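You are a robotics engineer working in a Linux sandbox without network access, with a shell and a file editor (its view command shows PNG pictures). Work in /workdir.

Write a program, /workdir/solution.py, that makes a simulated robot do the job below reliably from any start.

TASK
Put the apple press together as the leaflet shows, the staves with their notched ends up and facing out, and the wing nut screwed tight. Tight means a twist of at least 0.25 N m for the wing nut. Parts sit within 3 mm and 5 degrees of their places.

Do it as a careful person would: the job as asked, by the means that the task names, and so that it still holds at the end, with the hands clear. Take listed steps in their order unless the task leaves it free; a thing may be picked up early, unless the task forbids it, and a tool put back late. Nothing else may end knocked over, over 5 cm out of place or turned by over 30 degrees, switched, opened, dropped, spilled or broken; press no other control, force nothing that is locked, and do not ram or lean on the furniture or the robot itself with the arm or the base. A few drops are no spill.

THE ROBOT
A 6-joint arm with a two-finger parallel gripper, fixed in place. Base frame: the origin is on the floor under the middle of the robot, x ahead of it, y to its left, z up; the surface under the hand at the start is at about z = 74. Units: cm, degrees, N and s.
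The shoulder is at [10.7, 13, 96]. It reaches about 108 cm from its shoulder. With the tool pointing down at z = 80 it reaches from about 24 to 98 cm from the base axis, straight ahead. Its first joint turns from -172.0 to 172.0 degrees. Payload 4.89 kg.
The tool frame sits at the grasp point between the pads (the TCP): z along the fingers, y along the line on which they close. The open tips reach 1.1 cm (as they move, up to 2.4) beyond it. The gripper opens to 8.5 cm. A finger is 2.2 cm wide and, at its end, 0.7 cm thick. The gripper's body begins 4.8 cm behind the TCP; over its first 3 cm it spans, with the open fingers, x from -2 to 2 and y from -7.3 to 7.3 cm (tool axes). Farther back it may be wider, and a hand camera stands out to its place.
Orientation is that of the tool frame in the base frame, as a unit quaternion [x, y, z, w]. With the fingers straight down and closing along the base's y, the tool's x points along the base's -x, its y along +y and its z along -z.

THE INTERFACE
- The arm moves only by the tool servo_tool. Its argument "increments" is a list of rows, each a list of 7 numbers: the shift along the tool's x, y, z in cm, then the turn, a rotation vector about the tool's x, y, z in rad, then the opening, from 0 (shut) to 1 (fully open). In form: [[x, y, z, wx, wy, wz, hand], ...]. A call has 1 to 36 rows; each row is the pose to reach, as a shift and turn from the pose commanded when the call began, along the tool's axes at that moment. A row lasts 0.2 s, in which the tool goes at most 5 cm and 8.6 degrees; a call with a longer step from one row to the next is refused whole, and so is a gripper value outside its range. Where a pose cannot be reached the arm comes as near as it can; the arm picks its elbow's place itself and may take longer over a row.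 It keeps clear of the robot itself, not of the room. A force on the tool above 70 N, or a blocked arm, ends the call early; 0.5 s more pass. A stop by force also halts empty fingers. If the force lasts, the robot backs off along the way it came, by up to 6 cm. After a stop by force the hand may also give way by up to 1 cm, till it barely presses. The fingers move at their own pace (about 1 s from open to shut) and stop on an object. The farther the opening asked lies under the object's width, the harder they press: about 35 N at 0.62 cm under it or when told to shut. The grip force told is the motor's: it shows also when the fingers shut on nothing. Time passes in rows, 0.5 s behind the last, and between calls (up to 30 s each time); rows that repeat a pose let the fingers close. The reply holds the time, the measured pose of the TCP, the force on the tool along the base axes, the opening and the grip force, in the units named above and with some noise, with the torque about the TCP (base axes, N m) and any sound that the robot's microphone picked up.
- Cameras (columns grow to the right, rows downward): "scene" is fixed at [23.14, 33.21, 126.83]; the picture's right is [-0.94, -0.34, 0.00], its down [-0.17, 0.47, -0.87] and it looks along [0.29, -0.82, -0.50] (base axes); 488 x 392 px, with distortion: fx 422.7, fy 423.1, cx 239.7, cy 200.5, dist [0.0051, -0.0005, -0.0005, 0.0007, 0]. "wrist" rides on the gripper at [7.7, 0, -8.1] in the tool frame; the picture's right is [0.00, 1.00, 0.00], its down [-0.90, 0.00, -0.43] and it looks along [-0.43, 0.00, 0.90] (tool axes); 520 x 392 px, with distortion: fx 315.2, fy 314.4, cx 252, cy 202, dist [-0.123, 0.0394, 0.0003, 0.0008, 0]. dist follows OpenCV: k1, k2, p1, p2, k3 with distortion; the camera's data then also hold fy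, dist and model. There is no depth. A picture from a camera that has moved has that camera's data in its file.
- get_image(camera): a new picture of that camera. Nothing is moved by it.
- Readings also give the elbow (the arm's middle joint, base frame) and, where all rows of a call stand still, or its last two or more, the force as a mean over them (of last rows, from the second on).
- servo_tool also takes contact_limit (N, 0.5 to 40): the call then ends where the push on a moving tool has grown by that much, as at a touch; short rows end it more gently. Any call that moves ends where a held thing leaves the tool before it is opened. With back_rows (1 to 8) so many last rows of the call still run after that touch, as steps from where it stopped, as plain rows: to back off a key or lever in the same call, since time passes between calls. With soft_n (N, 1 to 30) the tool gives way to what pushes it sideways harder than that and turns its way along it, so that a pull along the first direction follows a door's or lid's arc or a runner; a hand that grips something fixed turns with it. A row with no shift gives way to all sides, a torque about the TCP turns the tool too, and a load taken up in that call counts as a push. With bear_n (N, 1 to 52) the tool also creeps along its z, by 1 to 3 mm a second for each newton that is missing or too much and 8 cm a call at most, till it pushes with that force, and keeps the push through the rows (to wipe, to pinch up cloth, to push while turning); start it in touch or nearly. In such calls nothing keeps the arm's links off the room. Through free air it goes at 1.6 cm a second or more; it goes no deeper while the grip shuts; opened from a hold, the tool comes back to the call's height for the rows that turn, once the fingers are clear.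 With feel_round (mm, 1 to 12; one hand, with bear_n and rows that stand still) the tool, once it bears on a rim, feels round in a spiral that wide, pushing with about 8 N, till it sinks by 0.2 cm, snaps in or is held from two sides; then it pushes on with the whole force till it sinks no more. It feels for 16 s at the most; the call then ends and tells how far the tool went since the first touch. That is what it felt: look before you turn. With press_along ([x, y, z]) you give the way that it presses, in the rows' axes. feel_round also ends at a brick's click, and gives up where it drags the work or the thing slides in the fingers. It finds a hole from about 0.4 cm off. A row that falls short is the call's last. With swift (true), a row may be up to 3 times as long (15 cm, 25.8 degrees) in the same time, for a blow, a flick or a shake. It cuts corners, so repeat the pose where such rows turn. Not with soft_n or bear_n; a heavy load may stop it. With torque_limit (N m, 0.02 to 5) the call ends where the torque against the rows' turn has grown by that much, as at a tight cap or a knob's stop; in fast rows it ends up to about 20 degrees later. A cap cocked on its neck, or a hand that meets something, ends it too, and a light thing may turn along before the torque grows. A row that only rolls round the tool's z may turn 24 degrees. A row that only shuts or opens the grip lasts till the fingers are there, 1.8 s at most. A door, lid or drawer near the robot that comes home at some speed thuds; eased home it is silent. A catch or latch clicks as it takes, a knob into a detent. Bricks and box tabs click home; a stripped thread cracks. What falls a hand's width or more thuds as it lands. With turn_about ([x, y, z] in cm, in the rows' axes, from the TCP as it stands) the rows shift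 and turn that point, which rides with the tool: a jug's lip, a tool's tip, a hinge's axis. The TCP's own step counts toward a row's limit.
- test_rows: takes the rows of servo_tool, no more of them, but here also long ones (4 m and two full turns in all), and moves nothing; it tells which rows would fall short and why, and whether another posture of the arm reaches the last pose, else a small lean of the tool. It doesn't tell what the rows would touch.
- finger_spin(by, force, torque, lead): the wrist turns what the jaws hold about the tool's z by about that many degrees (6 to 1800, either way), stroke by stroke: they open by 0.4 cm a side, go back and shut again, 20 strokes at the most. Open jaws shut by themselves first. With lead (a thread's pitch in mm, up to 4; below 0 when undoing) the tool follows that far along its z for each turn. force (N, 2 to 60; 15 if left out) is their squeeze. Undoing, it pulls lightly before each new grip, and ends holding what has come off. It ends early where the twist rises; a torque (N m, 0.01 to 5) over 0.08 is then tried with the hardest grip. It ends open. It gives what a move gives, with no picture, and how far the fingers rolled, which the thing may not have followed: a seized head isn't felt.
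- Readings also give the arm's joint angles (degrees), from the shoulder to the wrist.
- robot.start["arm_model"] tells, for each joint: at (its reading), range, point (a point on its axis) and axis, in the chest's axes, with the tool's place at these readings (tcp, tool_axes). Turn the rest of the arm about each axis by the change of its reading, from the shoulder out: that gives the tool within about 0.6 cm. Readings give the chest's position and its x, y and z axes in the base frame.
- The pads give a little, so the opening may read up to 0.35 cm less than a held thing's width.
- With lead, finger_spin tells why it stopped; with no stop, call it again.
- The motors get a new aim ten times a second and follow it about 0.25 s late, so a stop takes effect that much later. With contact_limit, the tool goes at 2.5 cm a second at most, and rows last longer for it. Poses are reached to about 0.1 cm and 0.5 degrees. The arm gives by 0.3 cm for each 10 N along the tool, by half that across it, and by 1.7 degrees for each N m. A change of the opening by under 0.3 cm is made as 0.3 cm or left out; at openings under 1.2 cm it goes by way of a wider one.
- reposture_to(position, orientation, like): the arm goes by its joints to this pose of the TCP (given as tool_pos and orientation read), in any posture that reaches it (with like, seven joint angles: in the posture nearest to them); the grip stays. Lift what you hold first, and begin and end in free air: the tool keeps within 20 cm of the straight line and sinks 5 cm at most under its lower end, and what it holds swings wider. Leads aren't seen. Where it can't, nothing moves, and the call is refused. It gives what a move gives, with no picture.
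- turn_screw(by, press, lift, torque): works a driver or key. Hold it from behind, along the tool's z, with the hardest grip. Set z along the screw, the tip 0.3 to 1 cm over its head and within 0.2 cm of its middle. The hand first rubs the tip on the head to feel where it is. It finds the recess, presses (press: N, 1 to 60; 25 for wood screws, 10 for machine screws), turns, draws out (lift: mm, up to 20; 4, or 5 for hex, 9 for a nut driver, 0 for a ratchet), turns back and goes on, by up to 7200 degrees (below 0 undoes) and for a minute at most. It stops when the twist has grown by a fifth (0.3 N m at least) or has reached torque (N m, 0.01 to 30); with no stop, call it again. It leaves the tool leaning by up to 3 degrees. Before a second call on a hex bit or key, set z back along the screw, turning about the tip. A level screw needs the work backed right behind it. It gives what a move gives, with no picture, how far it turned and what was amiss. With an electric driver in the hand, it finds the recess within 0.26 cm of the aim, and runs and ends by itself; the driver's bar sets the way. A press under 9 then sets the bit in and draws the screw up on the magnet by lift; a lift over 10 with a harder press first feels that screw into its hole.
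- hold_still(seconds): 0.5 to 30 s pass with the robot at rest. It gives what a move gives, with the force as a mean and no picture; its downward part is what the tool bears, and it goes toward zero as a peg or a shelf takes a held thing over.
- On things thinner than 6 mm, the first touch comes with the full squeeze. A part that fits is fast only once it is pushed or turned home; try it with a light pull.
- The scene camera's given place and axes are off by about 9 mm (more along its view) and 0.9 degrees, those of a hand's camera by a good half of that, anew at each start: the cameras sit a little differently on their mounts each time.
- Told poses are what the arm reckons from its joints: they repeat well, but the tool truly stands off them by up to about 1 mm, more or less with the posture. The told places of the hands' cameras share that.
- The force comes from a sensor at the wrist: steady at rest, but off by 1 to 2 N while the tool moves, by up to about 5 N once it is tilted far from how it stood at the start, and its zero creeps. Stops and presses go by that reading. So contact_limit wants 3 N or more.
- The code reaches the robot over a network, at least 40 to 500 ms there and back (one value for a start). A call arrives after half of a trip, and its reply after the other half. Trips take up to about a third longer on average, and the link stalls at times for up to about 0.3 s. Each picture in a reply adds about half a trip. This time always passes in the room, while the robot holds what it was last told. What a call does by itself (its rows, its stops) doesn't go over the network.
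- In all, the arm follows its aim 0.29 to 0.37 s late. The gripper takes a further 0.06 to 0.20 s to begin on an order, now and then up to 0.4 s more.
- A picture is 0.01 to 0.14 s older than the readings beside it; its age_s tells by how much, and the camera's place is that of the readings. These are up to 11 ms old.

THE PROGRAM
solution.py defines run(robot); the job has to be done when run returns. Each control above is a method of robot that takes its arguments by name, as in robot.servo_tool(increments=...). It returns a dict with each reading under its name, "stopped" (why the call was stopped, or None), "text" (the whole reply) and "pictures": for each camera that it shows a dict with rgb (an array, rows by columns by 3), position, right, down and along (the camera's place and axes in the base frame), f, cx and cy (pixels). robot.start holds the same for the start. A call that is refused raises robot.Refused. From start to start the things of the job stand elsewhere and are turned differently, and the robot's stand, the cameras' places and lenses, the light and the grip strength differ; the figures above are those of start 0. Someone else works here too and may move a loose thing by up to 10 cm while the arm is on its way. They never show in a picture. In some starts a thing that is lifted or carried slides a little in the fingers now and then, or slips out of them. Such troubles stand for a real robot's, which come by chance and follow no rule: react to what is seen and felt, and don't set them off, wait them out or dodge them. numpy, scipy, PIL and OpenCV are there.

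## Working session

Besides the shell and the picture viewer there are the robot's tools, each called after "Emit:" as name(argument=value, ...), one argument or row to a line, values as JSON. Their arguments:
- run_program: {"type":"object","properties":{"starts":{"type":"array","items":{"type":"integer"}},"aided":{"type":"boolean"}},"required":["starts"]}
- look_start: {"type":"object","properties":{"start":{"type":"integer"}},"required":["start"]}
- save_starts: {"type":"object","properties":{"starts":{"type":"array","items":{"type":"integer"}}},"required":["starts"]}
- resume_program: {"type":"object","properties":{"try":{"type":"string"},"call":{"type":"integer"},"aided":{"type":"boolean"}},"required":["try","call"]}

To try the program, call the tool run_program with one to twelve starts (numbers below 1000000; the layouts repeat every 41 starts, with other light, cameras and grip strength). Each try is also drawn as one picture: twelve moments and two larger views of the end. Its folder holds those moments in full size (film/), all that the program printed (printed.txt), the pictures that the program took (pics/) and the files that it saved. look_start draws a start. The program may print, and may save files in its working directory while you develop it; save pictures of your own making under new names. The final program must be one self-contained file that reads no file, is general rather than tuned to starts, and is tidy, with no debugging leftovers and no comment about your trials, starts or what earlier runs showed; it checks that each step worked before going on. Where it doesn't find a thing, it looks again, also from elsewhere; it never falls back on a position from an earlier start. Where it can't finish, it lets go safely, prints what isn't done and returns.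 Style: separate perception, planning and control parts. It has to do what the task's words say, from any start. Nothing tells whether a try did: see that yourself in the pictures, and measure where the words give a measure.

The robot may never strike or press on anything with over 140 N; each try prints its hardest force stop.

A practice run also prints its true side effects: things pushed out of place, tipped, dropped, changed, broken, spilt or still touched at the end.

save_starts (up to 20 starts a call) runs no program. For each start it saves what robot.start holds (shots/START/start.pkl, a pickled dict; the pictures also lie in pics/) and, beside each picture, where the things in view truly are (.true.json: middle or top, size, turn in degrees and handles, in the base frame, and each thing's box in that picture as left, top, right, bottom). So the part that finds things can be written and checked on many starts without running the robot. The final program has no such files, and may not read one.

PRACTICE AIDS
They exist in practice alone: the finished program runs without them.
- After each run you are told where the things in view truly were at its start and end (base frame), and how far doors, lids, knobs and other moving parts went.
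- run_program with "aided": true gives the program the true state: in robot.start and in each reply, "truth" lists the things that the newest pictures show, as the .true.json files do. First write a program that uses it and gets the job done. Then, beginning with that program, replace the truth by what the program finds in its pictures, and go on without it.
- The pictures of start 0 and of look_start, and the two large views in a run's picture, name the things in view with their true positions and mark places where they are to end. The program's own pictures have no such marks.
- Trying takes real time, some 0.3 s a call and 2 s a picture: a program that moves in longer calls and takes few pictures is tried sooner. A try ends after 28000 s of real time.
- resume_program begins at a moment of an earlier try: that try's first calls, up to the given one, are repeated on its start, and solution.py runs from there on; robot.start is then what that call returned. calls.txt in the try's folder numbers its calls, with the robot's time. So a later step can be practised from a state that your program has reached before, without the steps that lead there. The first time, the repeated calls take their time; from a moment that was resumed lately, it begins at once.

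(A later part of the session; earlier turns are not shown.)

```bash
cd /workdir; cat dev/src/e_plan.py
```

```text
# =============================================================================
# Planning: the arm's joints, room to move, grasps and routes
# =============================================================================

SHOULDER = np.array([6.0, 0.0, 96.0])
UPPER_ARM, FOREARM, WRIST_SIDE, WRIST_DROP, HAND_LENGTH = 42.5, 39.22, 13.39, 10.0, 24.2
JOINT_LOW = np.array([-113.0, -85.0, 5.0, -55.0, 12.0, -172.0])
JOINT_HIGH = np.array([150.0, 105.0, 158.0, 255.0, 165.0, 172.0])
FAR = 4.0
STAND_OFF = 9.0


def swing_axes(swing):
    zero = np.zeros_like(swing)
    return np.stack([np.cos(swing), np.sin(swing), zero], -1), np.stack([-np.sin(swing), np.cos(swing), zero], -1)


def arm_at(joints):
    """For rows of six joint angles: the tool's poses, and the elbow and the three wrist joints."""
    swing, lift, bend, pitch, yaw, roll = np.radians(joints).T[..., None]
    out, side = swing_axes(swing[:, 0])
    elbow = SHOULDER + UPPER_ARM * (np.sin(lift) * out + np.cos(lift) * UP)
    first = elbow + FOREARM * (np.sin(lift + bend) * out + np.cos(lift + bend) * UP)
    slope = lift + bend - pitch
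    ahead = np.cos(slope) * out - np.sin(slope) * UP
    second = first + WRIST_SIDE * side
    third = second + WRIST_DROP * ahead
    z = np.cos(yaw) * side - np.sin(yaw) * (np.cos(slope) * UP + np.sin(slope) * out)
    x = -np.cos(roll) * ahead - np.sin(roll) * np.cross(z, ahead)
    poses = np.tile(np.eye(4), (len(joints), 1, 1))
    poses[:, :3] = np.stack([x, np.cross(z, x), z, third + HAND_LENGTH * z], -1)
    return poses, (elbow, first, second, third)


def joints_for(poses):
    """The joint angles, elbow up, for each of the tool's poses; NaN where it is out of reach."""
    x, z = poses[:, :3, 0], poses[:, :3, 2]
    third = poses[:, :3, 3] - HAND_LENGTH * z - SHOULDER
    with np.errstate(invalid="ignore", divide="ignore"):
        swing = np.arctan2(third[:, 1], third[:, 0]) - np.arcsin(WRIST_SIDE / np.hypot(third[:, 0], third[:, 1]))
        out, side = swing_axes(swing)
        ahead = unit(np.cross(z, side))
        first = third - WRIST_DROP * ahead
        along, up = (first * out).sum(1), first[:, 2]
        bend = np.arccos((along ** 2 + up ** 2 - UPPER_ARM ** 2 - FOREARM ** 2) / (2 * UPPER_ARM * FOREARM))
        lift = np.arctan2(along, up) - np.arctan2(FOREARM * np.sin(bend), UPPER_ARM + FOREARM * np.cos(bend))
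        slope = np.arctan2(-ahead[:, 2], (ahead * out).sum(1))
        roll = np.arctan2(-(x * np.cross(z, ahead)).sum(1), -(x * ahead).sum(1))
        joints = np.degrees(np.c_[swing, lift, bend, lift + bend - slope, np.arccos((z * side).sum(1)), roll])
        joints[~((joints > JOINT_LOW) & (joints < JOINT_HIGH)).all(1)] = np.nan
    return joints


def strain(joints):
    """How near each posture is to the ends of the joints' ranges."""
    room = np.minimum(joints - JOINT_LOW, JOINT_HIGH - joints)
    return (np.clip(1 - room / [12, 10, 30, 30, 35, 12], 0, 1) ** 2).sum(1)


def arm_balls(joints):
    """Balls that cover the arm behind the gripper, and how far they and the hand keep from the robot itself."""
    poses, (elbow, first, second, third) = arm_at(joints)
    side, z = (second - first) / WRIST_SIDE, poses[:, :3, 2]

    def chain(a, b, count):
        return a[:, None] + (b - a)[:, None] * np.linspace(0, 1, count)[:, None]

    upper = chain(SHOULDER + 13.8 * side, elbow + 13.8 * side, 8)
    fore = chain(elbow, first, 9)
    wrist = np.concatenate([chain(first - 2 * side, second, 4), chain(second, third, 3)], 1)
    hand = chain(third - 2 * z, third + 9 * z, 4)
    balls = np.concatenate([upper, fore, wrist, hand], 1)
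    radii = np.repeat([6.5, 5.0, 5.0, 4.8], [8, 9, 7, 4])
    corners = np.array([(8.2, 0, -10.3), (0, 5, -7), (0, -5, -7), (0, 0, 0), (-3.5, 0, -10.5), (0, 0, -12)])
    outer = np.concatenate([corners @ poses[:, :3, :3].swapaxes(1, 2) + poses[:, None, :3, 3], hand], 1)
    column = np.broadcast_to(SHOULDER + np.outer(np.arange(-40, 8, 6), UP), (len(joints), 8, 3))
    inner = np.concatenate([upper, fore, column], 1)
    apart = np.linalg.norm(outer[:, :, None] - inner[:, None], axis=-1)
    apart -= np.repeat([3.0, 4.5], [6, 4])[:, None] + np.repeat([7.0, 5.0, 11.0], [8, 9, 8])
    return balls, radii, apart.min((1, 2))


class Cloud:
    """Points on the skin of some solids, in bunches, for quick tests of distance."""

    def __init__(self, solids, spacing=1.0):
        points = np.concatenate([solid.skin(spacing) for solid in solids])
        bunches = [points[np.unique(np.round(points / 0.35), axis=0, return_index=True)[1]]]
        while len(bunches[0]) > 40:
            ordered = [bunch[np.argsort(bunch[:, np.ptp(bunch, axis=0).argmax()])] for bunch in bunches]
            bunches = [half for bunch in ordered for half in np.array_split(bunch, 2)]
        self.points = np.array([np.resize(bunch, (len(bunches[0]), 3)) for bunch in bunches])
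        self.centres = (self.points.min(1) + self.points.max(1)) / 2
        self.radii = np.linalg.norm(self.points - self.centres[:, None], axis=2).max(1)

    def distance(self, poses, things):
        """For each pose of the cloud, its distance to the nearest of the things, up to FAR."""
        least = np.full(len(poses), FAR)
        for thing in things:
            local = (inverse(thing.pose) @ poses)[:, :3].swapaxes(1, 2)
            rough = thing.shape.distance(self.centres @ local[:, :3] + local[:, 3:])
            bound = np.minimum(least, (rough + self.radii).min(1) + 1e-6)
            pose, bunch = np.nonzero(rough - self.radii < bound[:, None])
            fine = thing.shape.distance(self.points[bunch] @ local[pose, :3] + local[pose, 3:])
            np.minimum.at(least, pose, fine.min(1))
        return least


@functools.lru_cache(None)
def hand_cloud(opening):
    return Cloud(make_hand(opening).bulk)


@functools.lru_cache(None)
def shape_cloud(shape):
    return Cloud(shape.bulk)


TABLE_TOP = Thing(Shape("table", "table", [box((-300, 300), (-300, 300), (-50, 0))]), flat(0, 0))


def clearances(poses, opening, things, own=()):
    """For each pose of the tool: its joints, the room between robot and things, and that to the table and own.

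    The room is below zero where the pose is out of reach.
    """
    joints = joints_for(poses)
    room, under = np.full((2, len(poses)), -1.0)
    live = np.nonzero(~np.isnan(joints[:, 0]))[0]
    cloud = hand_cloud(round(min(opening, WIDEST), 1))
    under[live] = cloud.distance(poses[live], [TABLE_TOP, *own])
    live = live[under[live] > -0.5]
    if len(live):
        balls, radii, least = arm_balls(joints[live])
        least = np.where(least > 0, FAR, -1)
        for thing in [TABLE_TOP, *things]:
            least = np.minimum(least, (thing.shape.distance(carry(inverse(thing.pose), balls)) - radii).min(1))
        room[live] = np.minimum(least, cloud.distance(poses[live], things))
    return joints, room, under


Grasp = namedtuple("Grasp", "pose width cost berth", defaults=[2.4])


def pinches(lowest, closing, down, width, tilts, cost=0.0, best=0.0):
    """Grasps that close along an axis, leaning about it from down, with the pads reaching as far as lowest."""
    closing, down = np.array(closing, float), np.array(down, float)
    across = np.cross(closing, down)
    grasps = []
    for tilt, sign in itertools.product(tilts, (1, -1)):
        s, c = np.sin(np.radians(tilt)), np.cos(np.radians(tilt))
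        z, y = c * down - s * across, sign * closing
        tip = lowest - 1.1 * abs(s) * down - 1.2 * s * across
        pose = frame(np.c_[np.cross(y, z), y, z], tip - tip_reach(width) * z)
        grasps.append(Grasp(pose, width, cost + (abs(abs(tilt) - best) / 30) ** 2))
    return grasps


def either_side(heights, depth, closing, down, *details):
    """Pinches at some heights of a part that lies on one side or the other, reaching a depth past its axis."""
    return [grasp for height in heights for way in (down, -down)
            for grasp in pinches(height * UP + depth * way, closing, way, *details)]


def camera_low(grasps):
    """The grasps in which the camera is on the lower side of the hand, and sees what hangs under it."""
    return [grasp for grasp in grasps if grasp.pose[2, 0] < 0]


def both_ways(*tilts):
    return sorted({sign * tilt for tilt in tilts for sign in (1, -1)})


def spins(step_degrees):
    return np.array([turn("z", angle) for angle in np.arange(0, 360, step_degrees)])


class Handling:
    """How a part may be held.

    grasps are for putting it on the press, others only for setting it down elsewhere, upright or else
    in one of the tilts; turns leave it looking the same; it comes down on its place from the height entry.
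    In cramped places each grasp may also be made with the fingers less far apart.
    """

    def __init__(self, grasps, others, turns, entry, tilts=()):
        cramped = [grasp._replace(cost=grasp.cost + 2, berth=0.9) for grasp in grasps + others]
        self.grasps, self.turns, self.entry, self.tilts = grasps + others + cramped, turns, entry, tilts
        self.final = np.arange(len(self.grasps)) < len(grasps)


X, Y, Z = np.eye(3)
HANDLING = {
    STAVE: Handling(
        camera_low(pinches((STAVE_HEAD, 0, 8.9), X, -Z, 1.05, both_ways(8, 16, 24, 32, 40), best=24)),
        pinches((STAVE_HEAD, 0, 8.9), X, -Z, 1.05, both_ways(0, 52, 64, 76), 0.3)
        + pinches((0, 0, 7.8), Y, -Z, 3.8, both_ways(0, 12, 24, 36, 48, 60, 72, 84), 0.3)
        + either_side([7.0], 0.48, Y, X, 3.8, both_ways(0, 20, 35, 45, 55), 0.3, 45)
        + either_side([1.3, 3.0, 5.0, 9.3], 0.48, Y, X, 3.8, both_ways(0, 22, 45), 1.0, 22)
        + either_side([2.0, 5.5], 0.6, X, Y, 1.4, both_ways(0, 25, 50), 1.0)
        + pinches((0, 0, 2.0), X, Z, 1.4, both_ways(0, 25, 50), 1.0)
        + pinches((0, 0, 1.7), Y, Z, 3.8, both_ways(0, 20, 40, 60, 75), 2.0)
        + pinches((STAVE_HEAD, 0, 9.4), Y, -Z, 3.8, both_ways(0, 20, 40, 60, 72), 2.0),
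        spins(360), RING_TOP - FLOOR, [turn("y", 90), turn("y", -90), turn("x", 90), turn("x", -90)]),
    STRAINER: Handling(
        pinches((0, 0, 0.6), X, -Z, 2.4, (32, 38, 44, 50, 56), best=38),
        pinches((0, 0, 0.6), X, -Z, 2.4, (0, 15, 64)) + pinches((0, 2.8, 0.19), Z, -Y, 0.38, (0,), 2.0),
        spins(15), SPINDLE_TOP - FLOOR, [turn("x", 45)]),
    HOOP: Handling(
        pinches((8.3, 0, 0.2), Y, -Z, 1.35, (0, -12, -24, -36, -48), best=12), [], spins(180), 2.5),
    FOLLOWER: Handling(
        pinches((0, 0, 7.0), X, -Z, 2.95, (20, 28, 36, 44, 52), best=24),
        pinches((0, 0, 6.0), X, -Z, 2.95, (0, 20, 40, 55, 65, 72, 80, 88, 100, 113, 130)), spins(15), 14.5,
        [FOLLOWER_ON_SIDE]),
    BLOCK: Handling(
        pinches((0, 0, 0.5), Y, -Z, 4.2, both_ways(0, 12, 24, 36, 48)),
        pinches((0, 0.5, 1.17), Z, -Y, 2.35, both_ways(0, 20), 2.0), spins(180), 5.3, [turn("x", 48), turn("x", 132)]),
    COLLAR: Handling(
        pinches((0, 0, 0.15), X, -Z, 3.7, (0, 12, 24, 36)),
        pinches((0, 0, 0.15), X, -Z, 3.7, (48, 56)), spins(15), 2.9),
    NUT: Handling(
        pinches((0, 0, 1.0), X, -Z, NUT_SPAN, (0,)),
        either_side([2.06], 1.03, X, Y, NUT_SPAN, both_ways(0, 30, 38, 45, 52), 0.0, 45)
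        + either_side([1.55], 1.03, X, Y, NUT_SPAN, both_ways(38, 45, 52), 2.0, 45)
        + either_side([1.0], 0.55, Z, Y, 2.0, (0,), 2.0)
        + pinches((0, 0, 2.9), X, Z, NUT_SPAN, both_ways(0, 20), 2.0) + pinches((0, 0, 1.8), Y, Z, 2.3, (0,), 2.0),
        spins(180), SPINDLE_TOP - THREAD_START, [turn("x", 90), turn("x", -90), turn("x", 180)]),
}


def jaws_round(grasp, taking):
    """The opening with which the hand comes to a part or leaves it."""
    return min(grasp.width + (grasp.berth if taking else min(grasp.berth, 1.2)), WIDEST)


def grasp_costs(shape, pose, things, shunned, taking, rise, usable):
    """For each usable grasp and each turn of a part at this pose, the cost of taking or leaving it there.

    Poses of the tool like those shunned cost more.
    """
    handling = HANDLING[shape]
    costs = np.full((len(handling.grasps), len(handling.turns)), np.inf)
    backs = np.array([shift(z=-back) for back in (0, 2, 4.5, STAND_OFF)])
    rises = np.array([shift(z=height) for height in np.linspace(0, rise, int(rise / 2.5) + 2)[1:]])
    for width, berth in {(grasp.width, grasp.berth) for grasp in handling.grasps}:
        chosen = [k for k, grasp in enumerate(handling.grasps)
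                  if usable[k] and (grasp.width, grasp.berth) == (width, berth)]
        if not chosen:
            continue
        tools = (pose @ handling.turns @ np.array([handling.grasps[k].pose for k in chosen])[:, None]).reshape(-1, 4, 4)
        opening = jaws_round(handling.grasps[chosen[0]], taking)
        stages = [(np.eye(4), back, opening, [Thing(shape, pose)]) for back in backs]
        stages += [(up, np.eye(4), width, []) for up in rises]
        live, worst = np.arange(len(tools)), np.zeros(len(tools))
        for up, back, jaws, own in stages:
            joints, room, under = clearances(up @ tools[live] @ back, jaws, things, own)
            if own and not back[2, 3]:
                first = np.full((len(tools), 6), np.nan)
                first[live] = joints
            cost = 2 * strain(joints) + 4 * np.clip(1 - room / 2, 0, 1) ** 2 + 6 * (room < 0.25)
            worst[live] = np.maximum(worst[live], cost)
            live = live[(room > 0.25 * (berth > 1)) & (under > 0.08) & (np.abs(joints - first[live]).max(1) < 90)]
        found = np.full(len(tools), np.inf)
        found[live] = worst[live]
        for other in shunned:
            near = np.linalg.norm((tools - other)[:, :3, 3], axis=1) < 2.5
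            found += 4 * (near & ((tools * other)[:, :3, :3].sum((1, 2)) > 2.85))
        costs[chosen] = found.reshape(len(chosen), -1)
    return costs + np.array([grasp.cost / 2 for grasp in handling.grasps])[:, None]


def straight(start, goal, spacing=2.0):
    distance, angle = gap(start, goal)
    count = int(np.ceil(max(distance / spacing, angle / (1.9 * spacing), 1e-9)))
    return np.array([between(start, goal, (k + 1) / count) for k in range(count)])


def sweep(start, goal):
    """The tool's poses while the joints go evenly from one posture to another."""
    a, b = joints_for(np.array([start, goal]))
    if np.abs(a - b).max() < 1e-6:
        return goal[None]
    poses = arm_at(np.linspace(a, b, 400))[0]
    moved = np.linalg.norm(np.diff(poses[:, :3, 3], axis=0), axis=1)
    turned = np.degrees(np.linalg.norm(np.diff(poses[:, :3, :3], axis=0), axis=(1, 2)) / np.sqrt(2))
    way = np.cumsum(np.maximum(moved / 1.7, turned / 3.2))
    picked = np.searchsorted(way, np.linspace(0, way[-1], int(way[-1]) + 2)[1:-1])
    return np.concatenate([poses[picked + 1], goal[None]])


def aloft(pose, height):
    """The pose raised to a height, and drawn in or out as far as it takes to be in easy reach."""
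    if pose[2, 3] >= height:
        return pose
    out = unit((pose[:3, 3] - SHOULDER) * [1, 1, 0])
    pulls = np.array([0, -1, 1, -2, 2, -4, 4, -6, 6, -9, 9, -12, 12, -16, -20])
    poses = np.array([shift(*(pull * out + (height - pose[2, 3]) * UP)) @ pose for pull in pulls])
    joints = joints_for(poses)
    cost = np.nan_to_num(np.abs(pulls) + 3 * strain(joints), nan=np.inf)
    return poses[cost.argmin()] if np.isfinite(cost.min()) else None


def passable(path, opening, things, held, margin):
    """Whether robot and load keep the margin along a path; straight above its ends less will do."""
    joints, room, under = clearances(path, opening, things)
    if np.isnan(joints).any() or np.abs(np.diff(joints, axis=0)).max() > 30:
        return False
    rooms = [room, under]
    if held:
        rooms.append(shape_cloud(held.shape).distance(path @ held.pose, [TABLE_TOP, *things]))
    steps = np.diff(path, axis=0)
    lengths = np.linalg.norm(steps[:, :2, 3], axis=1) + 3 * np.linalg.norm(steps[:, :3, :3], axis=(1, 2))
    way = np.r_[0, np.cumsum(lengths)]
    for room in rooms:
        ends = np.minimum(min(room[0], 1) - 0.3 + 0.2 * way, min(room[-1], 1) - 0.3 + 0.2 * (way[-1] - way))
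        if (room < np.minimum(margin, ends)).any():
            return False
    return True


def routes(start, goal, opening, things, held=None):
    """Yields free paths between two poses: the low and direct ones first."""
    def vias():
        for height in (0, *((83, 87) if held else ()), 92, 97, 102, 107, 112, 118):
            yield aloft(start, height), aloft(goal, height)
        for rise, height in itertools.product((5, 10), (102, 110, 118)):
            ends = [raised(pose, np.clip(height - pose[2, 3], 0, rise)) for pose in (start, goal)]
            yield ends[0], aloft(start, height), aloft(goal, height), ends[1]
        joints = joints_for(np.array([start, goal]))
        for height, lift, bend in itertools.product((0, 100, 108, 116), (-5, -25), (85, 105)):
            tucked = [arm_at(np.array([[q[0], lift, bend, lift + bend + 10, 90, q[5]]]))[0][0] for q in joints]
            yield aloft(start, height), *tucked, aloft(goal, height)

    for margin in (3.0, 1.5):
        for via in vias():
            if any(pose is None for pose in via) or np.isnan(joints_for(np.array(via))).any():
                continue
            legs = [straight(start, via[0]), *map(sweep, via, via[1:]), straight(via[-1], goal)]
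            if passable(np.concatenate([start[None], *legs]), opening, things, held, margin):
                yield np.concatenate([leg[(len(leg) - 1) % 2::2] for leg in legs])


def view_of(point, distance, heading, dip):
    """The tool's pose at which the camera looks at a point, toward a heading and so far below level."""
    return shift(*point) @ turn("z", heading + 90) @ turn("x", 90 + dip) @ shift(z=-distance) @ inverse(CAMERA_MOUNT)


def bearing(points):
    return np.degrees(np.arctan2(points[..., 1] - SHOULDER[1], points[..., 0] - SHOULDER[0]))


def survey_views(middle):
    """Views from high above anything on the table, on arcs about the robot either side of a bearing."""
    arcs = [(33, 124, 72, side) for side in (-22, 9, 40)]
    arcs += [(radius, 122, 66, side) for radius, side in ((56, 38), (68, 24), (56, 10), (68, -4), (56, -18), (68, -30))]
    views = []
    for radius, height, dip, side in arcs:
        heading = max(middle + side, -90)
        views.append(view_of(carry(flat(*SHOULDER[:2], heading, 0), (radius, 0, height)), 0, heading, dip))
    return views


def views_near(point, distance, heading, dip):
    """Views of a point that are in easy reach, those most like the one asked for first."""
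    options = list(itertools.product((0, 6, 12, 20), (0, -25, 25, -50, 50, -80, 80, 180), (0, -12, 12, -24)))
    poses = np.array([view_of(point, distance + far, heading + side, dip + up) for far, side, up in options])
    cost = np.abs(options) @ [0.08, 0.02, 0.05] + 3 * strain(joints_for(poses))
    return poses[np.argsort(cost)[:np.isfinite(cost).sum()]]


Move = namedtuple("Move", "grasp hold target entry final cost")
EASY = 6.0


def turned(move, spin):
    """The same move of the hand for a part that is turned by the inverse of a spin about its own axis."""
    return move._replace(hold=spin @ move.hold, target=move.target @ inverse(spin))


def levelling(part):
    """The turn about its axis that levels the wings of a nut on its side, which rests at any small roll."""
    if part.shape is not NUT or abs(part.pose[2, 2]) > 0.5:
        return np.eye(4)
    return turn("z", wrap(np.degrees(np.arctan2(-part.pose[2, 0], part.pose[2, 1])), 180))


def cut_off(part, things):
    """Whether the things leave no easy way to take a part."""
    every = np.ones(len(HANDLING[part.shape].grasps), bool)
    return grasp_costs(part.shape, part.pose @ levelling(part), things, (), True, 2.5, every).min() > EASY


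def peril(points, table):
    """The cost of handling a part at these points, so near to the table's edge."""
    return (np.clip(table.distance(points) + 29, 0, None) / 5.5) ** 2


def spots_for(shape, things, table, source, press):
    """Yields places with free table round them, each with its cost, the cheapest first.

    Good ones are in easy reach, well off the edge, and near to both a source and the press.
    """
    points = grid(np.arange(-20, 100, 3.0), np.arange(-90, 90, 3.0), [TABLE + 1]).reshape(-1, 3)
    points = points[(table.distance(points) < -shape.radius - 3) & (bearing(points) > -95)]
    low, high = room_at(points, things), room_at(points + 8 * UP, things)
    cost = ((np.linalg.norm((points - SHOULDER)[:, :2], axis=1) - 62) / 13) ** 2 + peril(points, table)
    cost += np.clip(14 - np.minimum(low + 4, high), 0, None) ** 2 / 20
    cost += np.linalg.norm(points - source, axis=1) / 15 + np.linalg.norm(points - press, axis=1) / 25
    cost[np.minimum(low, high) < shape.radius + 2] = np.inf
    least = cost.min(initial=np.inf)
    while np.isfinite(cost.min(initial=np.inf)):
        spot = points[cost.argmin()]
        yield spot, cost.min() - least
        cost[np.linalg.norm(points - spot, axis=1) < 9] = np.inf


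def overhead(shape, place):
    """How far above its place a part hangs clear of the press."""
    return max(HANDLING[shape].entry, TABLE + FLOOR + STAVE_HEIGHT - place[2, 3]) + 1.5


class Planner:
    """Plans the moves of parts of one shape toward their places."""

    def __init__(self, shape, places, things, table, shunned):
        self.shape, self.places, self.things, self.table, self.shunned = shape, places, things, table, shunned
        self.handling = HANDLING[shape]
        self.every = np.ones(len(self.handling.grasps), bool)

    def costs(self, pose, part, taking, rise, usable):
        others = [thing for thing in self.things if thing is not part]
        return grasp_costs(self.shape, pose, others, self.shunned, taking, rise, usable)

    def mounting(self, part):
        return [self.costs(place, part, False, overhead(self.shape, place), self.handling.final)
                for place in self.places]

    def cheapest(self, taking, targets, leaving, onward, final):
        """The move with the least cost of taking, leaving and going on from there."""
        total = taking.min(1) + np.min(leaving, 2) + np.reshape(onward, (-1, 1))
        target, k = np.unravel_index(total.argmin(), total.shape)
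        start, end = self.handling.turns[taking[k].argmin()], self.handling.turns[leaving[target][k].argmin()]
        grasp, entry = self.handling.grasps[k], self.handling.entry if final else 0.5
        return Move(grasp, start @ grasp.pose, targets[target] @ end @ inverse(start), entry, final, total.min())

    def direct(self, part):
        """The best way to take a part straight to one of the places."""
        taking = self.costs(part.pose, part, True, 2.5, self.handling.final)
        return self.cheapest(taking, self.places, self.mounting(part), 0, True)

    def stops(self, spots, tilts, part, usable, finishing):
        """Poses of rest on some spots, the cost of each grasp there, and that of going on from each."""
        span = 360 if tilts else 360 / len(self.handling.turns)
        poses = [flat(*spot[:2], heading, 0) @ resting(self.shape, tilt)
                 for spot, _ in spots for heading in np.arange(0, span, 20) for tilt in tilts or [np.eye(4)]]
        there = [self.costs(pose, part, True, 2.5, usable) for pose in poses]
        onward = np.minimum((np.min(there, 2) + finishing).min(1), 3 * EASY)
        return poses, there, onward + EASY / 2 + np.repeat([cost for _, cost in spots], len(poses) // len(spots))

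    def detour(self, taking, part=None):
        """The best way, if there is one, to a free spot on the table from which the part can be taken anew.

        The part is stood upright, or failing that laid down so that it can be stood up or mounted next.
        """
        others = [thing for thing in self.things if thing is not part]
        press = self.places[0][:3, 3]
        source = part.middle if part else press
        spots = list(itertools.islice(spots_for(self.shape, others, self.table, source, press), 12))
        if not spots or np.isinf(taking.min()):
            return []
        mounting, moves = np.min(self.mounting(part), (0, 2)), []
        usable = np.isfinite(taking.min(1)) | self.handling.final
        for first in range(0, len(spots), 3):
            moves.append(self.cheapest(taking, *self.stops(spots[first:first + 3], (), part, usable, mounting), False))
            if moves[-1].cost < 3 * EASY:
                break
        if self.handling.tilts and all(np.isinf(move.cost) for move in moves):
            _, there, onward = self.stops(spots[:1], (), part, self.every, mounting)
            finishing = np.minimum(mounting, (np.min(there, 2) + onward[:, None]).min(0))
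            lying = self.stops(spots[:2], self.handling.tilts, part, self.every, finishing)
            moves.append(self.cheapest(taking, *lying, False))
        return sorted([move for move in moves if np.isfinite(move.cost)], key=lambda move: move.cost)[:1]

    def fetch(self, parts):
        """The part that is best taken next, and its move."""
        options = [(part, self.direct(part)) for part in parts]
        for part, move in sorted(options, key=lambda option: option[1].cost):
            if min(option[1].cost for option in options) > EASY + (len(options) > len(parts)) * 2 * EASY:
                options += [(part, move) for move in self.shift_aside(part)]
        return min(options, key=lambda option: option[1].cost)

    def shift_aside(self, part):
        """The move, if there is one, that takes a part to a free spot."""
        roll = levelling(part)
        moves = self.detour(self.costs(part.pose @ roll, part, True, 2.5, self.every), part)
        return [turned(move, roll) for move in moves]

    def set_aside(self, move):
        """The move, if there is one, that puts the part in the hand down on the table."""
        taking = np.array([[0 if grasp is move.grasp else np.inf] for grasp in self.handling.grasps])
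        return [other._replace(hold=move.hold, target=other.target @ other.hold @ inverse(move.hold))
                for other in self.detour(taking)]


def ways_out(part, things, table):
    """The shifts along the table that a hemmed-in part has room for; first those that free it most."""
    cloud, every, found = shape_cloud(part.shape), np.ones(len(HANDLING[part.shape].grasps), bool), []
    for way in np.r_[circle(5, count=24), circle(10, count=24)]:
        poses = np.array([shift(*share * way) @ part.pose for share in np.linspace(0, 1, 9)])
        room = cloud.distance(poses, things)
        if room.min() > min(room[0] - 0.25, 0.5) and table.distance(part.middle + way) < -10:
            cost = grasp_costs(part.shape, poses[-1] @ levelling(part), things, (), True, 2.5, every).min()
            found.append((min(cost, 2 * EASY) - room[-1] - room.min() + peril(part.middle + way, table), way))
    return [way for _, way in sorted(found, key=lambda pair: pair[0])]


def pushes(part, things, table):
    """Yields the tool's poses before and after a push that slides a part out with the shut fingertips."""
    leans = [(0, 0), *itertools.product((15, 30, 45), range(0, 360, 30))]
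    tools = np.concatenate([turn("z", toward) @ turn("x", 180 + lean) @ spins(30) for lean, toward in leans])
    tools = tools @ shift(z=-tip_reach(0))
    sag = -(tools[:, 2] @ np.c_[make_hand(0).corners, np.ones(len(make_hand(0).corners))].T).min(1)
    skin = carry(part.pose, shape_cloud(part.shape).points).reshape(-1, 3) - part.middle
    for way in ways_out(part, things, table):
        ahead = unit(way)
        behind = -(skin @ ahead)[np.abs(skin @ np.cross(UP, ahead)) < 1.5].min() + 1.7
        starts = shift(*part.middle[:2] - behind * ahead[:2], max(part.middle[2] - 0.8, TABLE + 0.3)) @ tools
        starts[:, 2, 3] += sag
        starts = starts[starts[:, :3, 2] @ ahead > -0.2]
        cost, stroke = 1 + starts[:, 2, 2], way + ahead
        for share, back in [*itertools.product((0, 1), (0, 2, 4.5, STAND_OFF)), (0.25, 0), (0.5, 0), (0.75, 0)]:
            poses = shift(*share * stroke) @ starts @ shift(z=-back)
            joints, room, under = clearances(poses, 0, things, [part] * (share == 0))
            cost = cost + strain(joints) + np.clip(1 - room / 2, 0, 1) ** 2
            free = (room > 0.2) & (under > 0.15)
            starts, cost = starts[free], cost[free]
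        if len(starts):
            yield starts[cost.argmin()], shift(*stroke) @ starts[cost.argmin()]


def like_turn(shape, pose, other):
    """The turn that leaves a shape looking the same and brings its pose nearest to another."""
    turns = HANDLING[shape].turns
    turns = spins(1) if len(turns) > 2 else turns
    return turns[(pose @ turns * other)[:, :3, :3].sum((1, 2)).argmax()]


def adapted(move, part, planned):
    """The move for a part whose pose is now better known, with the hand as near as may be to the planned pose."""
    return turned(move, like_turn(part.shape, part.pose, planned @ inverse(move.hold)))
```

```bash
cd /workdir; cat dev/src/g_job.py
```

```text
# =============================================================================
# The job
# =============================================================================

STEPS = [STRAINER, *[STAVE] * 8, HOOP, FOLLOWER, BLOCK, COLLAR, NUT]
SEATS = {STRAINER: FLOOR, HOOP: FLOOR + STAVE_SHOULDER, FOLLOWER: 5.4, BLOCK: 14.6, COLLAR: 17.0, NUT: THREAD_START}
NUT_SEAT = 18.2
TIGHT = 0.42
TRIES, SEARCHES = 14, 3

# The offsets at which a part is tried in its place; each LOOK begins with a new picture.
LOOK = np.zeros((1, 3))
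PROBES = np.r_[LOOK, LOOK, circle(0.18, count=4)[[1, 3, 0, 2]], LOOK, circle(0.33, count=8)[[2, 6, 1, 5, 3, 7, 0, 4]]]

# From where to look at a point: degrees round from the robot's side, and degrees below level.
SIDES = ((-65, 62), (65, 62), (160, 75), (0, 45))
BASE_SIDES = ((-95, 70), (0, 50), (95, 70))
SEARCH_SIDES = ((-40, 55), (40, 55), (-130, 72), (120, 72))


class Bench:
    """What stands where on the table, and the looking that keeps this true."""

    def __init__(self, arm):
        self.arm, self.base, self.table = arm, None, None
        self.mounted, self.loose, self.scenery, self.clutter = [], [], [], []

    def things(self, without=None):
        known = [self.base, *self.mounted, *self.loose, *self.scenery]
        return [thing for thing in known if thing and thing is not without]

    def obstacles(self, without=None):
        return self.things(without) + self.clutter

    def missing(self):
        """The shape of each part that is not accounted for."""
        known = [thing.shape for thing in [*self.mounted, *self.loose, self.arm.load] if thing]
        return [shape for k, shape in enumerate(STEPS) if STEPS[:k].count(shape) >= known.count(shape)]

    def places(self, shape):
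        """The poses on the press that a part of this shape can be put to."""
        if shape is NUT:
            return raised(self.base.pose, SEATS[NUT]) @ spins(30)[:6]
        if shape is not STAVE:
            return [raised(self.base.pose, SEATS[shape]) @ turn("z", 90)]
        pockets = self.base.pose @ spins(45) @ shift(STAVE_MIDDLE, 0, FLOOR)
        pockets = np.array([pose for pose in pockets if all(gap(pose, part.pose)[0] > 1 for part in self.mounted)])
        room = np.min([shape_cloud(STAVE).distance(raised(pockets, height), self.loose) for height in (0, 8)], 0)
        return pockets[room > 0.3] if (room > 0.3).any() else pockets

    def built_up(self, shape):
        """The fixed things, with the press as it will stand by the time the last part of a shape is taken."""
        last = len(STEPS) - 1 - STEPS[::-1].index(shape)
        later = [Thing(kind, place) for kind in set(STEPS[len(self.mounted):last]) for place in self.places(kind)]
        return [self.base, *self.mounted, *later, *self.scenery, *self.clutter]

    def travel(self, goal, opening=None):
        """Takes the hand to a pose by a free route; returns whether there was one."""
        arm = self.arm
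        opening = None if arm.load else opening
        paths = routes(arm.aim, goal, max(arm.opening, opening or 0), self.obstacles(), arm.load)
        for path in itertools.islice(paths, 4):
            log("NOTE path refused", arm.robot.test_rows(increments=arm.rows(path[np.unique(np.linspace(0, len(path) - 1, 30).astype(int))]))["text"][:300]) if arm.load and not arm.can_follow(path) else 0  #D
            if arm.can_follow(path):
                arm.jaws = opening or arm.jaws
                arm.fly(path)
                return True
        return False

    def look_at(self, point, distance, side, dip):
        for view in views_near(point, distance, bearing(point) + side, dip)[:8]:
            if self.travel(view, WIDEST):
                return [self.arm.picture()]
        return []

    def look_round(self, point, distance, sides=SIDES):
        point = np.r_[point[:2], TABLE + 3]
        return [picture for side, dip in sides for picture in self.look_at(point, distance, side, dip)]

    def survey(self, middle):
        """Looks over the whole table about a bearing, and finds all things; returns whether the base is among them."""
        arm, pictures = self.arm, []
        arm.glide(aloft(arm.aim, 114), 4)
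        for side in (0, 45, -45):
            pictures += [arm.picture() for view in survey_views(middle + side) if self.travel(view, WIDEST)]
            arm.eye.balance([picture.raw for picture in pictures])
            if self.meet_base(pictures):
                break
        else:
            return False
        volume = Volume(pictures, *AREA)
        self.scenery += find(HOLDER, volume, pictures, self.things())
        for shape in LOOKS:
            if shape in STEPS:
                self.loose += find(shape, volume, pictures, self.things(), STEPS.count(shape))
        self.table = table_in(pictures)
        self.search(self.base.middle)
        self.clutter = [Thing(Clutter(pictures, self.things(), self.table), np.eye(4))]
        return True

    def meet_base(self, pictures):
        """Finds the base, adds close pictures of it, and by them finds how the camera sits on the hand."""
        volume = Volume(pictures, *AREA, cell=1.0)
        for pose in volume.candidates(BASE, resting(BASE), ALL_WAYS, 2):
            self.base, self.arm.eye.mount = Thing(BASE, pose), CAMERA_MOUNT
            fit(self.base, in_view(self.base, pictures), reaches=(14, 10, 6, 4, 3), calibrate=True)
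            self.scenery = find(LEAFLET, volume, pictures, [self.base], least=0.2)
            centre = carry(self.base.pose, 5 * UP)
            close = [picture for side, dip in BASE_SIDES for picture in self.look_at(centre, 33, side, dip)]
            pictures[:0] = close
            fit(self.base, in_view(self.base, pictures), reaches=(12, 8, 5, 3), calibrate=True)
            self.base = best_fit(BASE, self.base.pose @ spins(45), close, reaches=(3, 2))[0]
            share = fit(self.base, in_view(self.base, pictures), reaches=(3, 2, 2), calibrate=True)
            log("base %.2f" % share)  #D
            if share > 0.5:
                return True
        return False

    def follow_base(self):
        """Finds the base again; what is mounted goes with it."""
        pictures, base = self.look_round(self.base.pose[:3, 3], 40), self.base
        volume = Volume(pictures, base.middle[:2] - 30, base.middle[:2] + 30)
        starts = [base.pose]
        for pose in volume.candidates(BASE, resting(BASE), ALL_WAYS, 1):
            starts += list(best_fit(BASE, [pose], pictures, reaches=(10, 6, 3))[0].pose @ spins(45))
        seen = best_fit(BASE, starts, pictures, self.scenery, (6, 3, 2))[0]
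        for _ in range(2):
            change = seen.pose @ inverse(base.pose)
            for thing in [base, *self.mounted]:
                thing.pose = change @ thing.pose
            fit(seen, pictures or [self.arm.picture()], reaches=(3, 2), others=self.things(base))
        log("  base again", base.pose[:2, 3], heading_of(base.pose))  #D
        return pictures

    def take_stock(self, point, pictures):
        """Strikes off the parts that the pictures don't show where they were, and hunts for all missing ones."""
        near = [part for part in self.loose if np.linalg.norm((part.middle - point)[:2]) < 28]
        gone = [part for part in near if belied(part, pictures, self.things(part), 0.45)]
        self.loose = [part for part in self.loose if part not in gone]
        for shape in self.missing() if pictures else ():
            keep("hunt", shape, pictures, self.things(), point)  #D
            part = Hunt(shape, pictures, self.things(), point, self.clutter).result(self.places(shape))
            if part and part.askew:
                closer = self.look_round(part.middle, 28 + max(part.middle[2] - TABLE - 3, 0))
                keep("hunt", shape, closer + pictures, self.things(), part.middle)  #D
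                part = Hunt(shape, closer + pictures, self.things(), part.middle, self.clutter).result([part.pose])
                part = None if not closer or part and belied(part, closer, self.things(), 0.4) else part
            if part and self.table.distance(part.middle) < 0:
                log("  found", shape.name, true_near(part))  #D
                (self.mounted if self.in_place(part) else self.loose).append(part)

    def in_place(self, part):
        """Whether a part whose turn it is sits in a place on the press."""
        if part.shape is NUT or part.shape is not STEPS[len(self.mounted)]:
            return False
        gaps = [gap(place @ like_turn(part.shape, place, part.pose), part.pose) for place in self.places(part.shape)]
        return any(distance < 0.25 and angle < 3 for distance, angle in gaps)

    def review(self, point):
        """Brings the knowledge of things about a point up to date."""
        if np.linalg.norm((point - self.base.middle)[:2]) < 18:
            self.take_stock(point, self.follow_base())
        else:
            self.take_stock(point, self.look_round(point, 42))

    def search(self, point, shapes=STEPS):
        """Looks about a point in ever wider rings, for as long as a part of these shapes is missing."""
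        for spot in point + np.r_[np.zeros((1, 3)), circle(28, count=6), circle(56, count=12)]:
            if set(self.missing()) & set(shapes) and self.table.distance(spot) < 0:
                self.take_stock(spot, self.look_round(spot, 48, SEARCH_SIDES))

    def confirm(self, part, pictures):
        """Whether the last picture shows the part about where it was; all of them then refine its pose."""
        look, others, shape = LOOKS[part.shape], self.things(part), part.shape
        if part.askew:
            seen = best_fit(shape, [part.pose], part.askew + pictures, others, (3, 2), part.play)[0]
            share = 1 - belied(seen, pictures[-1:], others, 0.35)
        else:
            poses = [spun(part.pose, shape, degrees) for degrees in look.spins]
            seen, share = best_fit(shape, poses, pictures[-1:], others, look.reaches)
            if len(pictures) > 1 and np.linalg.norm(seen.middle - part.middle) < 0.5:
                seen = best_fit(shape, [part.pose, seen.pose], pictures, others, (3, 2))[0]
        log("  confirm %.2f" % share, off(part.pose, seen.pose))  #D
        if share > 0.42:
            part.pose = seen.pose
        else:  #D
            overlay("%04d_lost" % self.arm.reading["t"], pictures[-1], [seen], others=others)  #D
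        return share > 0.42

    def sight_base(self, picture):
        """The change of pose that takes the base to where the picture shows it."""
        seen, others = Thing(BASE, self.base.pose), self.things(self.base)
        fit(seen, [picture], UNMOVED, others=others)
        log("  base", off(self.base.pose, seen.pose)[[0, 1, 5]])  #D
        overlay("%04d_base" % picture.time, picture, [seen], others=others)  #D
        if gap(seen.pose, self.base.pose)[0] > 0.4 or belied(seen, [picture], others, 0.25):
            raise Setback("the base is not where it was", self.base.middle)
        return seen.pose @ inverse(self.base.pose)


class Job:
    """The steps of the leaflet, each tried again until it is seen and felt to have worked."""

    def __init__(self, robot):
        self.robot, self.arm = robot, Arm(robot)
        self.bench = Bench(self.arm)
        self.move, self.shunned, self.doubts = None, [], []

    def planner(self, shape):
        return Planner(shape, self.bench.places(shape), self.bench.obstacles(), self.bench.table, self.shunned)

    def options(self, parts, foresight):
        """Yields the moves that could come next, the most urgent first.

        With foresight, parts that the growing press would cut off are fetched nearer.  Then comes the best
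        move for one of the parts whose turn it is, and last the moves that clear their neighbours away.
        """
        for part in self.bench.loose if foresight else ():
            if cut_off(part, self.bench.built_up(part.shape)):
                log("NOTE cut off", part.shape.name)  #D
                yield from ((part, move) for move in self.planner(part.shape).shift_aside(part))
        part, move = self.planner(parts[0].shape).fetch(parts)
        if np.isfinite(move.cost):
            yield part, move
        for part, other in itertools.product(parts, self.bench.loose):
            if other not in parts and shape_cloud(part.shape).distance(part.pose[None], [other])[0] < FAR:
                yield from ((other, move) for move in self.planner(other.shape).shift_aside(other))

    def choose(self, parts, foresight):
        """The next part to take and a move for it that has a free route, or None."""
        bench = self.bench
        for _ in range(6):
            part, move = next(self.options(parts, foresight), (None, None))
            if not part:
                break
            log(part.shape.name, part.middle, "cost %.1f" % move.cost, move.final, "lean %.0f" % (180 - lean_of(part.pose @ move.hold)))  #D
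            start = raised(part.pose, 2.5) @ move.hold
            goal = raised(move.target, self.height_over(part.shape, move)) @ move.hold
            held = Thing(part.shape, inverse(move.hold))
            if next(routes(start, goal, move.grasp.width, bench.obstacles(part), held), None) is not None:
                return part, move
            self.shunned += [part.pose @ move.hold, move.target @ move.hold]
        return None

    def nudge(self, parts):
        """Slides one of the parts, none of which can be gripped where it lies, to where it has more room."""
        arm, bench = self.arm, self.bench
        arm.set_jaws(0)
        for part in parts:
            for start, end in itertools.islice(pushes(part, bench.obstacles(part), bench.table), 4):
                if bench.travel(start @ shift(z=-STAND_OFF)):
                    log("NOTE nudge", part.shape.name, part.middle, (end - start)[:3, 3], start[:3, 2])  #D
                    bench.loose.remove(part)
                    if not arm.feel_toward(start, 0.5, 5):
                        arm.feel_toward(end, 0.5, 5)
                    say(arm, "pushed %s" % off(end, arm.pose))  #D
                    arm.glide(between(arm.aim, start, 0.05) @ shift(z=-STAND_OFF))
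                    return bench.review(part.middle + (end - start)[:3, 3])
        raise Setback(f"found no way to move the {parts[0].shape.name}", parts[0].middle)

    @staticmethod
    def height_over(shape, move):
        return overhead(shape, move.target) if move.final else 2.0

    def approach(self, part, move):
        """Brings the open hand round a part, looking twice on the way; returns the move as it is then."""
        arm, planned, pictures = self.arm, part.pose @ move.hold, []
        for back in (4.0, 0.0):
            pictures.append(arm.picture())
            if not self.bench.confirm(part, pictures):
                self.bench.loose.remove(part)
                raise Setback(f"the {part.shape.name} is not where it was", part.middle)
            move = adapted(move, part, planned)
            goal = part.pose @ move.hold
            if gap(planned, goal)[0] > 1.0 or gap(planned, goal)[1] > 10:
                raise Setback(f"the {part.shape.name} stands otherwise than was thought")
            if arm.feel_toward(goal @ shift(z=-back), 0.5, 6) and gap(arm.pose, goal)[0] > 0.35:
                raise Setback(f"the hand met something on its way to the {part.shape.name}", part.middle)
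        return move

    def take(self, part, move):
        """Grips a part and lifts it."""
        arm, planned, jaws = self.arm, part.pose @ move.hold, jaws_round(move.grasp, True)
        clear = planned @ shift(z=-STAND_OFF)
        if not self.bench.travel(clear, jaws):
            self.shunned.append(planned)
            raise Setback(f"found no way to the {part.shape.name}")
        try:
            move = self.approach(part, move)
            slack = to_twist(inverse(arm.pose) @ part.pose @ move.hold) * [1, 0, 1, 0, 1, 0]
            arm.set_jaws(0)
            say(arm, "shut")  #D
            if abs(arm.opening - move.grasp.width) > 0.5:
                arm.set_jaws(jaws)
                raise Setback(f"the fingers did not close squarely on the {part.shape.name}", part.middle)
        except Setback:
            self.shunned.append(planned)
            arm.glide(clear)
            raise
        self.bench.loose.remove(part)
        self.move, arm.load = move, Load(part.shape, from_twist(slack) @ inverse(move.hold), arm.opening)
        sabotage(self, "lift")  #D
        arm.glide(raised(arm.aim, 2.5), 1.0)

    def bring(self, move, doubt):
        """Carries the load to just above its target, looking at both; returns the tool's pose for the target."""
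        arm, bench, load = self.arm, self.bench, self.arm.load
        height = self.height_over(load.shape, move)
        if not bench.travel(raised(move.target, height) @ inverse(load.pose)):
            self.shunned.append(move.target @ move.hold)
            raise Setback(f"found no way to carry the {load.shape.name}")
        sabotage(self, "over")  #D
        picture = arm.picture()
        keep("held", load.shape, [picture], bench.things(), load.pose)  #D
        if move.final and load.shape is STAVE and load.turn_round(picture, bench.things()):
            self.move = move._replace(hold=inverse(load.pose))
            raise Setback("the stave was taken the wrong way round")
        share = load.follow(picture, bench.things(), doubt)
        if not move.final:
            return move.target @ inverse(load.pose)
        if share < 0.2:
            raise Setback(f"the {load.shape.name} is not in the fingers as it was taken")
        change = bench.sight_base(picture)
        if height > move.entry + 2:
            arm.glide(raised(move.target, move.entry + 1.5) @ inverse(load.pose))
            change = bench.sight_base(arm.picture())
        return change @ move.target @ inverse(load.pose)

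    def lower(self, goal, entry, pushes=4):
        """Lowers the load by touch toward a goal, a little harder after each stop; returns how far short it ends."""
        arm, stops = self.arm, 0
        arm.line_up(raised(goal, entry + 0.6), arm.load.pose[:3, 3])
        short, unloaded = entry + 0.6, arm.reading["contact_force"][2]
        while stops < pushes and short > -1.2:
            if short > entry - 0.5 > 0.3:
                stopped = arm.feel_toward(raised(arm.aim, entry - 0.8 - short), 0.2, 4 + 3 * stops)
            elif short > 1.2:
                stopped = arm.feel_toward(raised(arm.aim, 0.6 - short), 0.5, 7 + 2 * stops)
            else:
                stopped = arm.feel_toward(raised(arm.aim, -1.5 - short), 0.2, 5 + 2 * stops)
            short, stops = arm.pose[2, 3] - goal[2, 3], stops + stopped
            say(arm, "down %s" % loc(goal @ arm.load.pose, arm.pose @ arm.load.pose))  #D
            if stopped and short < 0.3 or arm.reading["contact_force"][2] > unloaded + 12:
                break
        return short

    def seat(self, move):
        """Lowers the load into its place; where it lands on a rim, looks again and feels round for the way in."""
        arm, name = self.arm, self.arm.load.shape.name
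        for k, offset in enumerate(PROBES):
            if not offset.any():
                goal = self.bring(move, float(k == 0))
            short = self.lower(shift(*move.target[:3, :3] @ offset) @ goal, move.entry, 2 if offset.any() else 4)
            log("   seat %d short %.2f" % (k, short), "err", (inverse(flat(0, 0, heading_of(goal), 0))[:3, :3] @ off(goal @ arm.load.pose, arm.pose @ arm.load.pose)[:3])[:2])  #D
            if -1.0 < short < min(0.55 * move.entry, 0.8):
                return
            arm.glide(raised(arm.pose, move.entry + 0.8 - short), 1.0)
        self.shunned.append(move.target @ move.hold)
        raise Setback(f"the {name} would not go into its place", self.bench.base.middle)

    def release(self, move):
        """Lets go of the load and draws the hand back; returns the part."""
        arm = self.arm
        part, arm.load = Thing(arm.load.shape, move.target), None
        (self.bench.mounted if move.final else self.bench.loose).append(part)
        arm.set_jaws(jaws_round(move.grasp, False))
        arm.glide(arm.aim @ shift(z=-STAND_OFF))
        return part

    def put_down(self, move):
        """Sets the load down on the table."""
        self.lower(self.bring(move, 1), move.entry)
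        part = self.release(move)
        if lean_of(part.pose) > 1:
            self.bench.loose.remove(part)
            self.bench.review(part.middle)

    def put_on(self, move):
        """Puts the load on the press, and looks whether it stays there."""
        arm, bench = self.arm, self.bench
        self.seat(move)
        part = self.release(move)
        picture = arm.picture()
        overlay("%04d_left" % picture.time, picture, [part], others=bench.things(part))  #D
        if belied(part, [picture], bench.things(part), 0.2):
            bench.mounted.remove(part)
            bench.review(part.middle)
            if part.shape in bench.missing():
                bench.mounted.append(part)

    def screw_on(self, move):
        """Sets the nut on the spindle and turns it, stroke by stroke, until it is tight."""
        arm, bench = self.arm, self.bench
        targets = move.target @ spins(10)
        roll = joints_for(targets @ inverse(arm.load.pose))[:, 5]
        self.seat(move._replace(target=targets[np.nan_to_num(np.abs(roll + 155), nan=360).argmin()]))
        turned, stroke, tight = 0, 250, False
        for _ in range(30):
            start = arm.pose
            stopped = arm.roll(stroke, bear_n=4, soft_n=2, torque_limit=0.2)
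            turned += wrap(heading_of(start) - heading_of(arm.pose) - stroke / 2) + stroke / 2
            say(arm, "turn %.0f %s %s" % (turned, off(start, arm.pose)[:3], arm.reading["wrist_torque"]))  #D
            if arm.load:
                top = arm.pose[2, 3] + PITCH * turned / 360
                self.try_thread(turned if stopped else 0)
            if stopped and (tight := self.tighten()):
                break
            depth, stroke = min(0.15 + PITCH * turned / 360, THREAD_START - NUT_SEAT), 180
            self.regrip((start[:2, 3] + arm.pose[:2, 3]) / 2, top - depth)
        arm.set_jaws(NUT_SPAN + 1.4)
        arm.glide(raised(arm.aim, STAND_OFF))
        if not tight:
            raise Setback("the wing nut does not get tight", bench.base.middle)
        log("   tight after", turned)  #D
        if abs(0.15 + PITCH * turned / 360 - (THREAD_START - NUT_SEAT)) > 0.3:
            self.doubts.append("The wing nut got tight at another height than that of its seat.")
        bench.mounted.append(Thing(NUT, flat(*bench.base.pose[:2, 3], heading_of(arm.pose) + 90, TABLE + NUT_SEAT)))

    def try_thread(self, bound_after):
        """Pulls lightly at the nut, which is no load any more if the thread holds it.

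        A nut that bound after so many degrees of its first stroke sits cocked, and is first turned back.
        """
        arm = self.arm
        if bound_after:
            arm.roll(-bound_after - 20, soft_n=2)
        seated = arm.pose
        if not arm.feel_toward(raised(seated, 0.9), 0.1, 8):
            raise Setback("the wing nut did not take the thread")
        say(arm, "pull %s" % off(seated, arm.pose))  #D
        arm.load = None
        arm.glide(seated)

    def regrip(self, centre, height):
        """Lets go of the nut and takes it again half a turn back, if the wrist has room for that."""
        arm = self.arm
        upright = flat(*centre, heading_of(arm.pose), height) @ turn("x", 180)
        back = 180 if arm.reading["joint angles"][-1] > 15 else 0
        arm.set_jaws(NUT_SPAN + 1.4)
        arm.fly([upright @ turn("z", -angle) for angle in range(0, back + 1, 20)])
        arm.set_jaws(0)

    def tighten(self):
        """Turns on in small steps; returns whether the twist has become enough."""
        for _ in range(10):
            self.arm.roll(3)
            log("   twist", self.arm.reading["wrist_torque"])  #D
            if self.arm.reading["wrist_torque"][2] > TIGHT:
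                return True
        return False

    def empty_hand(self):
        """Puts a load that could not be mounted down on the table."""
        for move in self.planner(self.arm.load.shape).set_aside(self.move):
            return self.put_down(move)
        raise Setback(f"found no place to put the {self.arm.load.shape.name} down")

    def advance(self, shape, foresight):
        """Makes the next move toward mounting a part of a shape."""
        if self.arm.load:
            self.empty_hand()
        parts = [part for part in self.bench.loose if part.shape is shape]
        if not parts:
            raise Lost(f"the {shape.name} is nowhere to be seen", self.bench.base.middle)
        choice = self.choose(parts, foresight)
        if not choice:
            self.nudge(parts)
            return
        self.take(*choice)
        if not self.move.final:
            self.put_down(self.move)
        elif shape is NUT:
            self.screw_on(self.move)
        else:
            self.put_on(self.move)

    def mount(self, shape):
        """Gets one more part of a shape onto the press; returns whether it is there."""
        bench, count, where, searches = self.bench, len(self.bench.mounted), None, 0
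        self.shunned = []
        for attempt in range(TRIES):
            try:
                if where is not None:
                    point, where = where, None
                    bench.review(point)
                    bench.search(point, [shape])
                if len(bench.mounted) == count:
                    self.advance(shape, attempt < 3)
            except Setback as setback:
                print(f"Setback: {setback}")
                where, searches = setback.where, searches + isinstance(setback, Lost)
                say(self.arm, "at %s" % self.arm.pose[:3, 3])  #D
            if len(bench.mounted) > count or searches == SEARCHES:
                break
        return len(bench.mounted) > count

    def assemble(self):
        """Does the steps in their order, as far as they can be done."""
        bench = self.bench
        if bench.base:  #D
            bench.survey = lambda middle: True  #D
        if not bench.survey(bearing(aim_of(self.robot.start["pictures"]["scene"]))):
            raise Setback("the base of the press was not found")
        while len(bench.mounted) < len(STEPS):
            shape = STEPS[len(bench.mounted)]
            save_state(self)  #D
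            if not self.mount(shape):
                raise Setback(f"the {shape.name} could not be mounted")

    def let_go(self):
        """Sets the load down on a free spot, or else on whatever is under it."""
        arm = self.arm
        try:
            self.empty_hand()
        except Setback as setback:
            print(f"Setback: {setback}")
        if arm.load:
            arm.feel_toward(raised(arm.aim, TABLE - arm.aim[2, 3]), 0.5, 6)
            arm.load = None
            arm.set_jaws(jaws_round(self.move.grasp, False))
            arm.glide(arm.aim @ shift(z=-STAND_OFF))

    def finish(self):
        """Leaves the hand empty and clear of the press, and looks at the result."""
        bench = self.bench
        if self.arm.load:
            self.let_go()
        if bench.mounted:
            pictures = bench.look_round(bench.base.pose[:3, 3], 45, SIDES[:2])
            self.doubts += [f"The {part.shape.name} is not seen in its place." for part in bench.mounted
                            if belied(part, pictures, bench.things(part), 0.15)]

    def report(self):
        left = ", ".join(shape.name for shape in STEPS[len(self.bench.mounted):])
        lines = self.doubts + ([f"Not mounted: {left}."] if left else [])
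        return "\n".join(lines) or "The press is put together and its wing nut is tight."


def run(robot):
    robot = Counted(robot)  #D
    job = Job(robot)
    resume(job)  #D
    for stage in (job.assemble, job.finish):
        try:
            stage()
        except Exception as error:  # whatever ends the work, the hand is still to be emptied and drawn back
            print(f"Stopped: {error}")
            __import__("traceback").print_exc(file=__import__("sys").stdout)  #D
    print(job.report())
```

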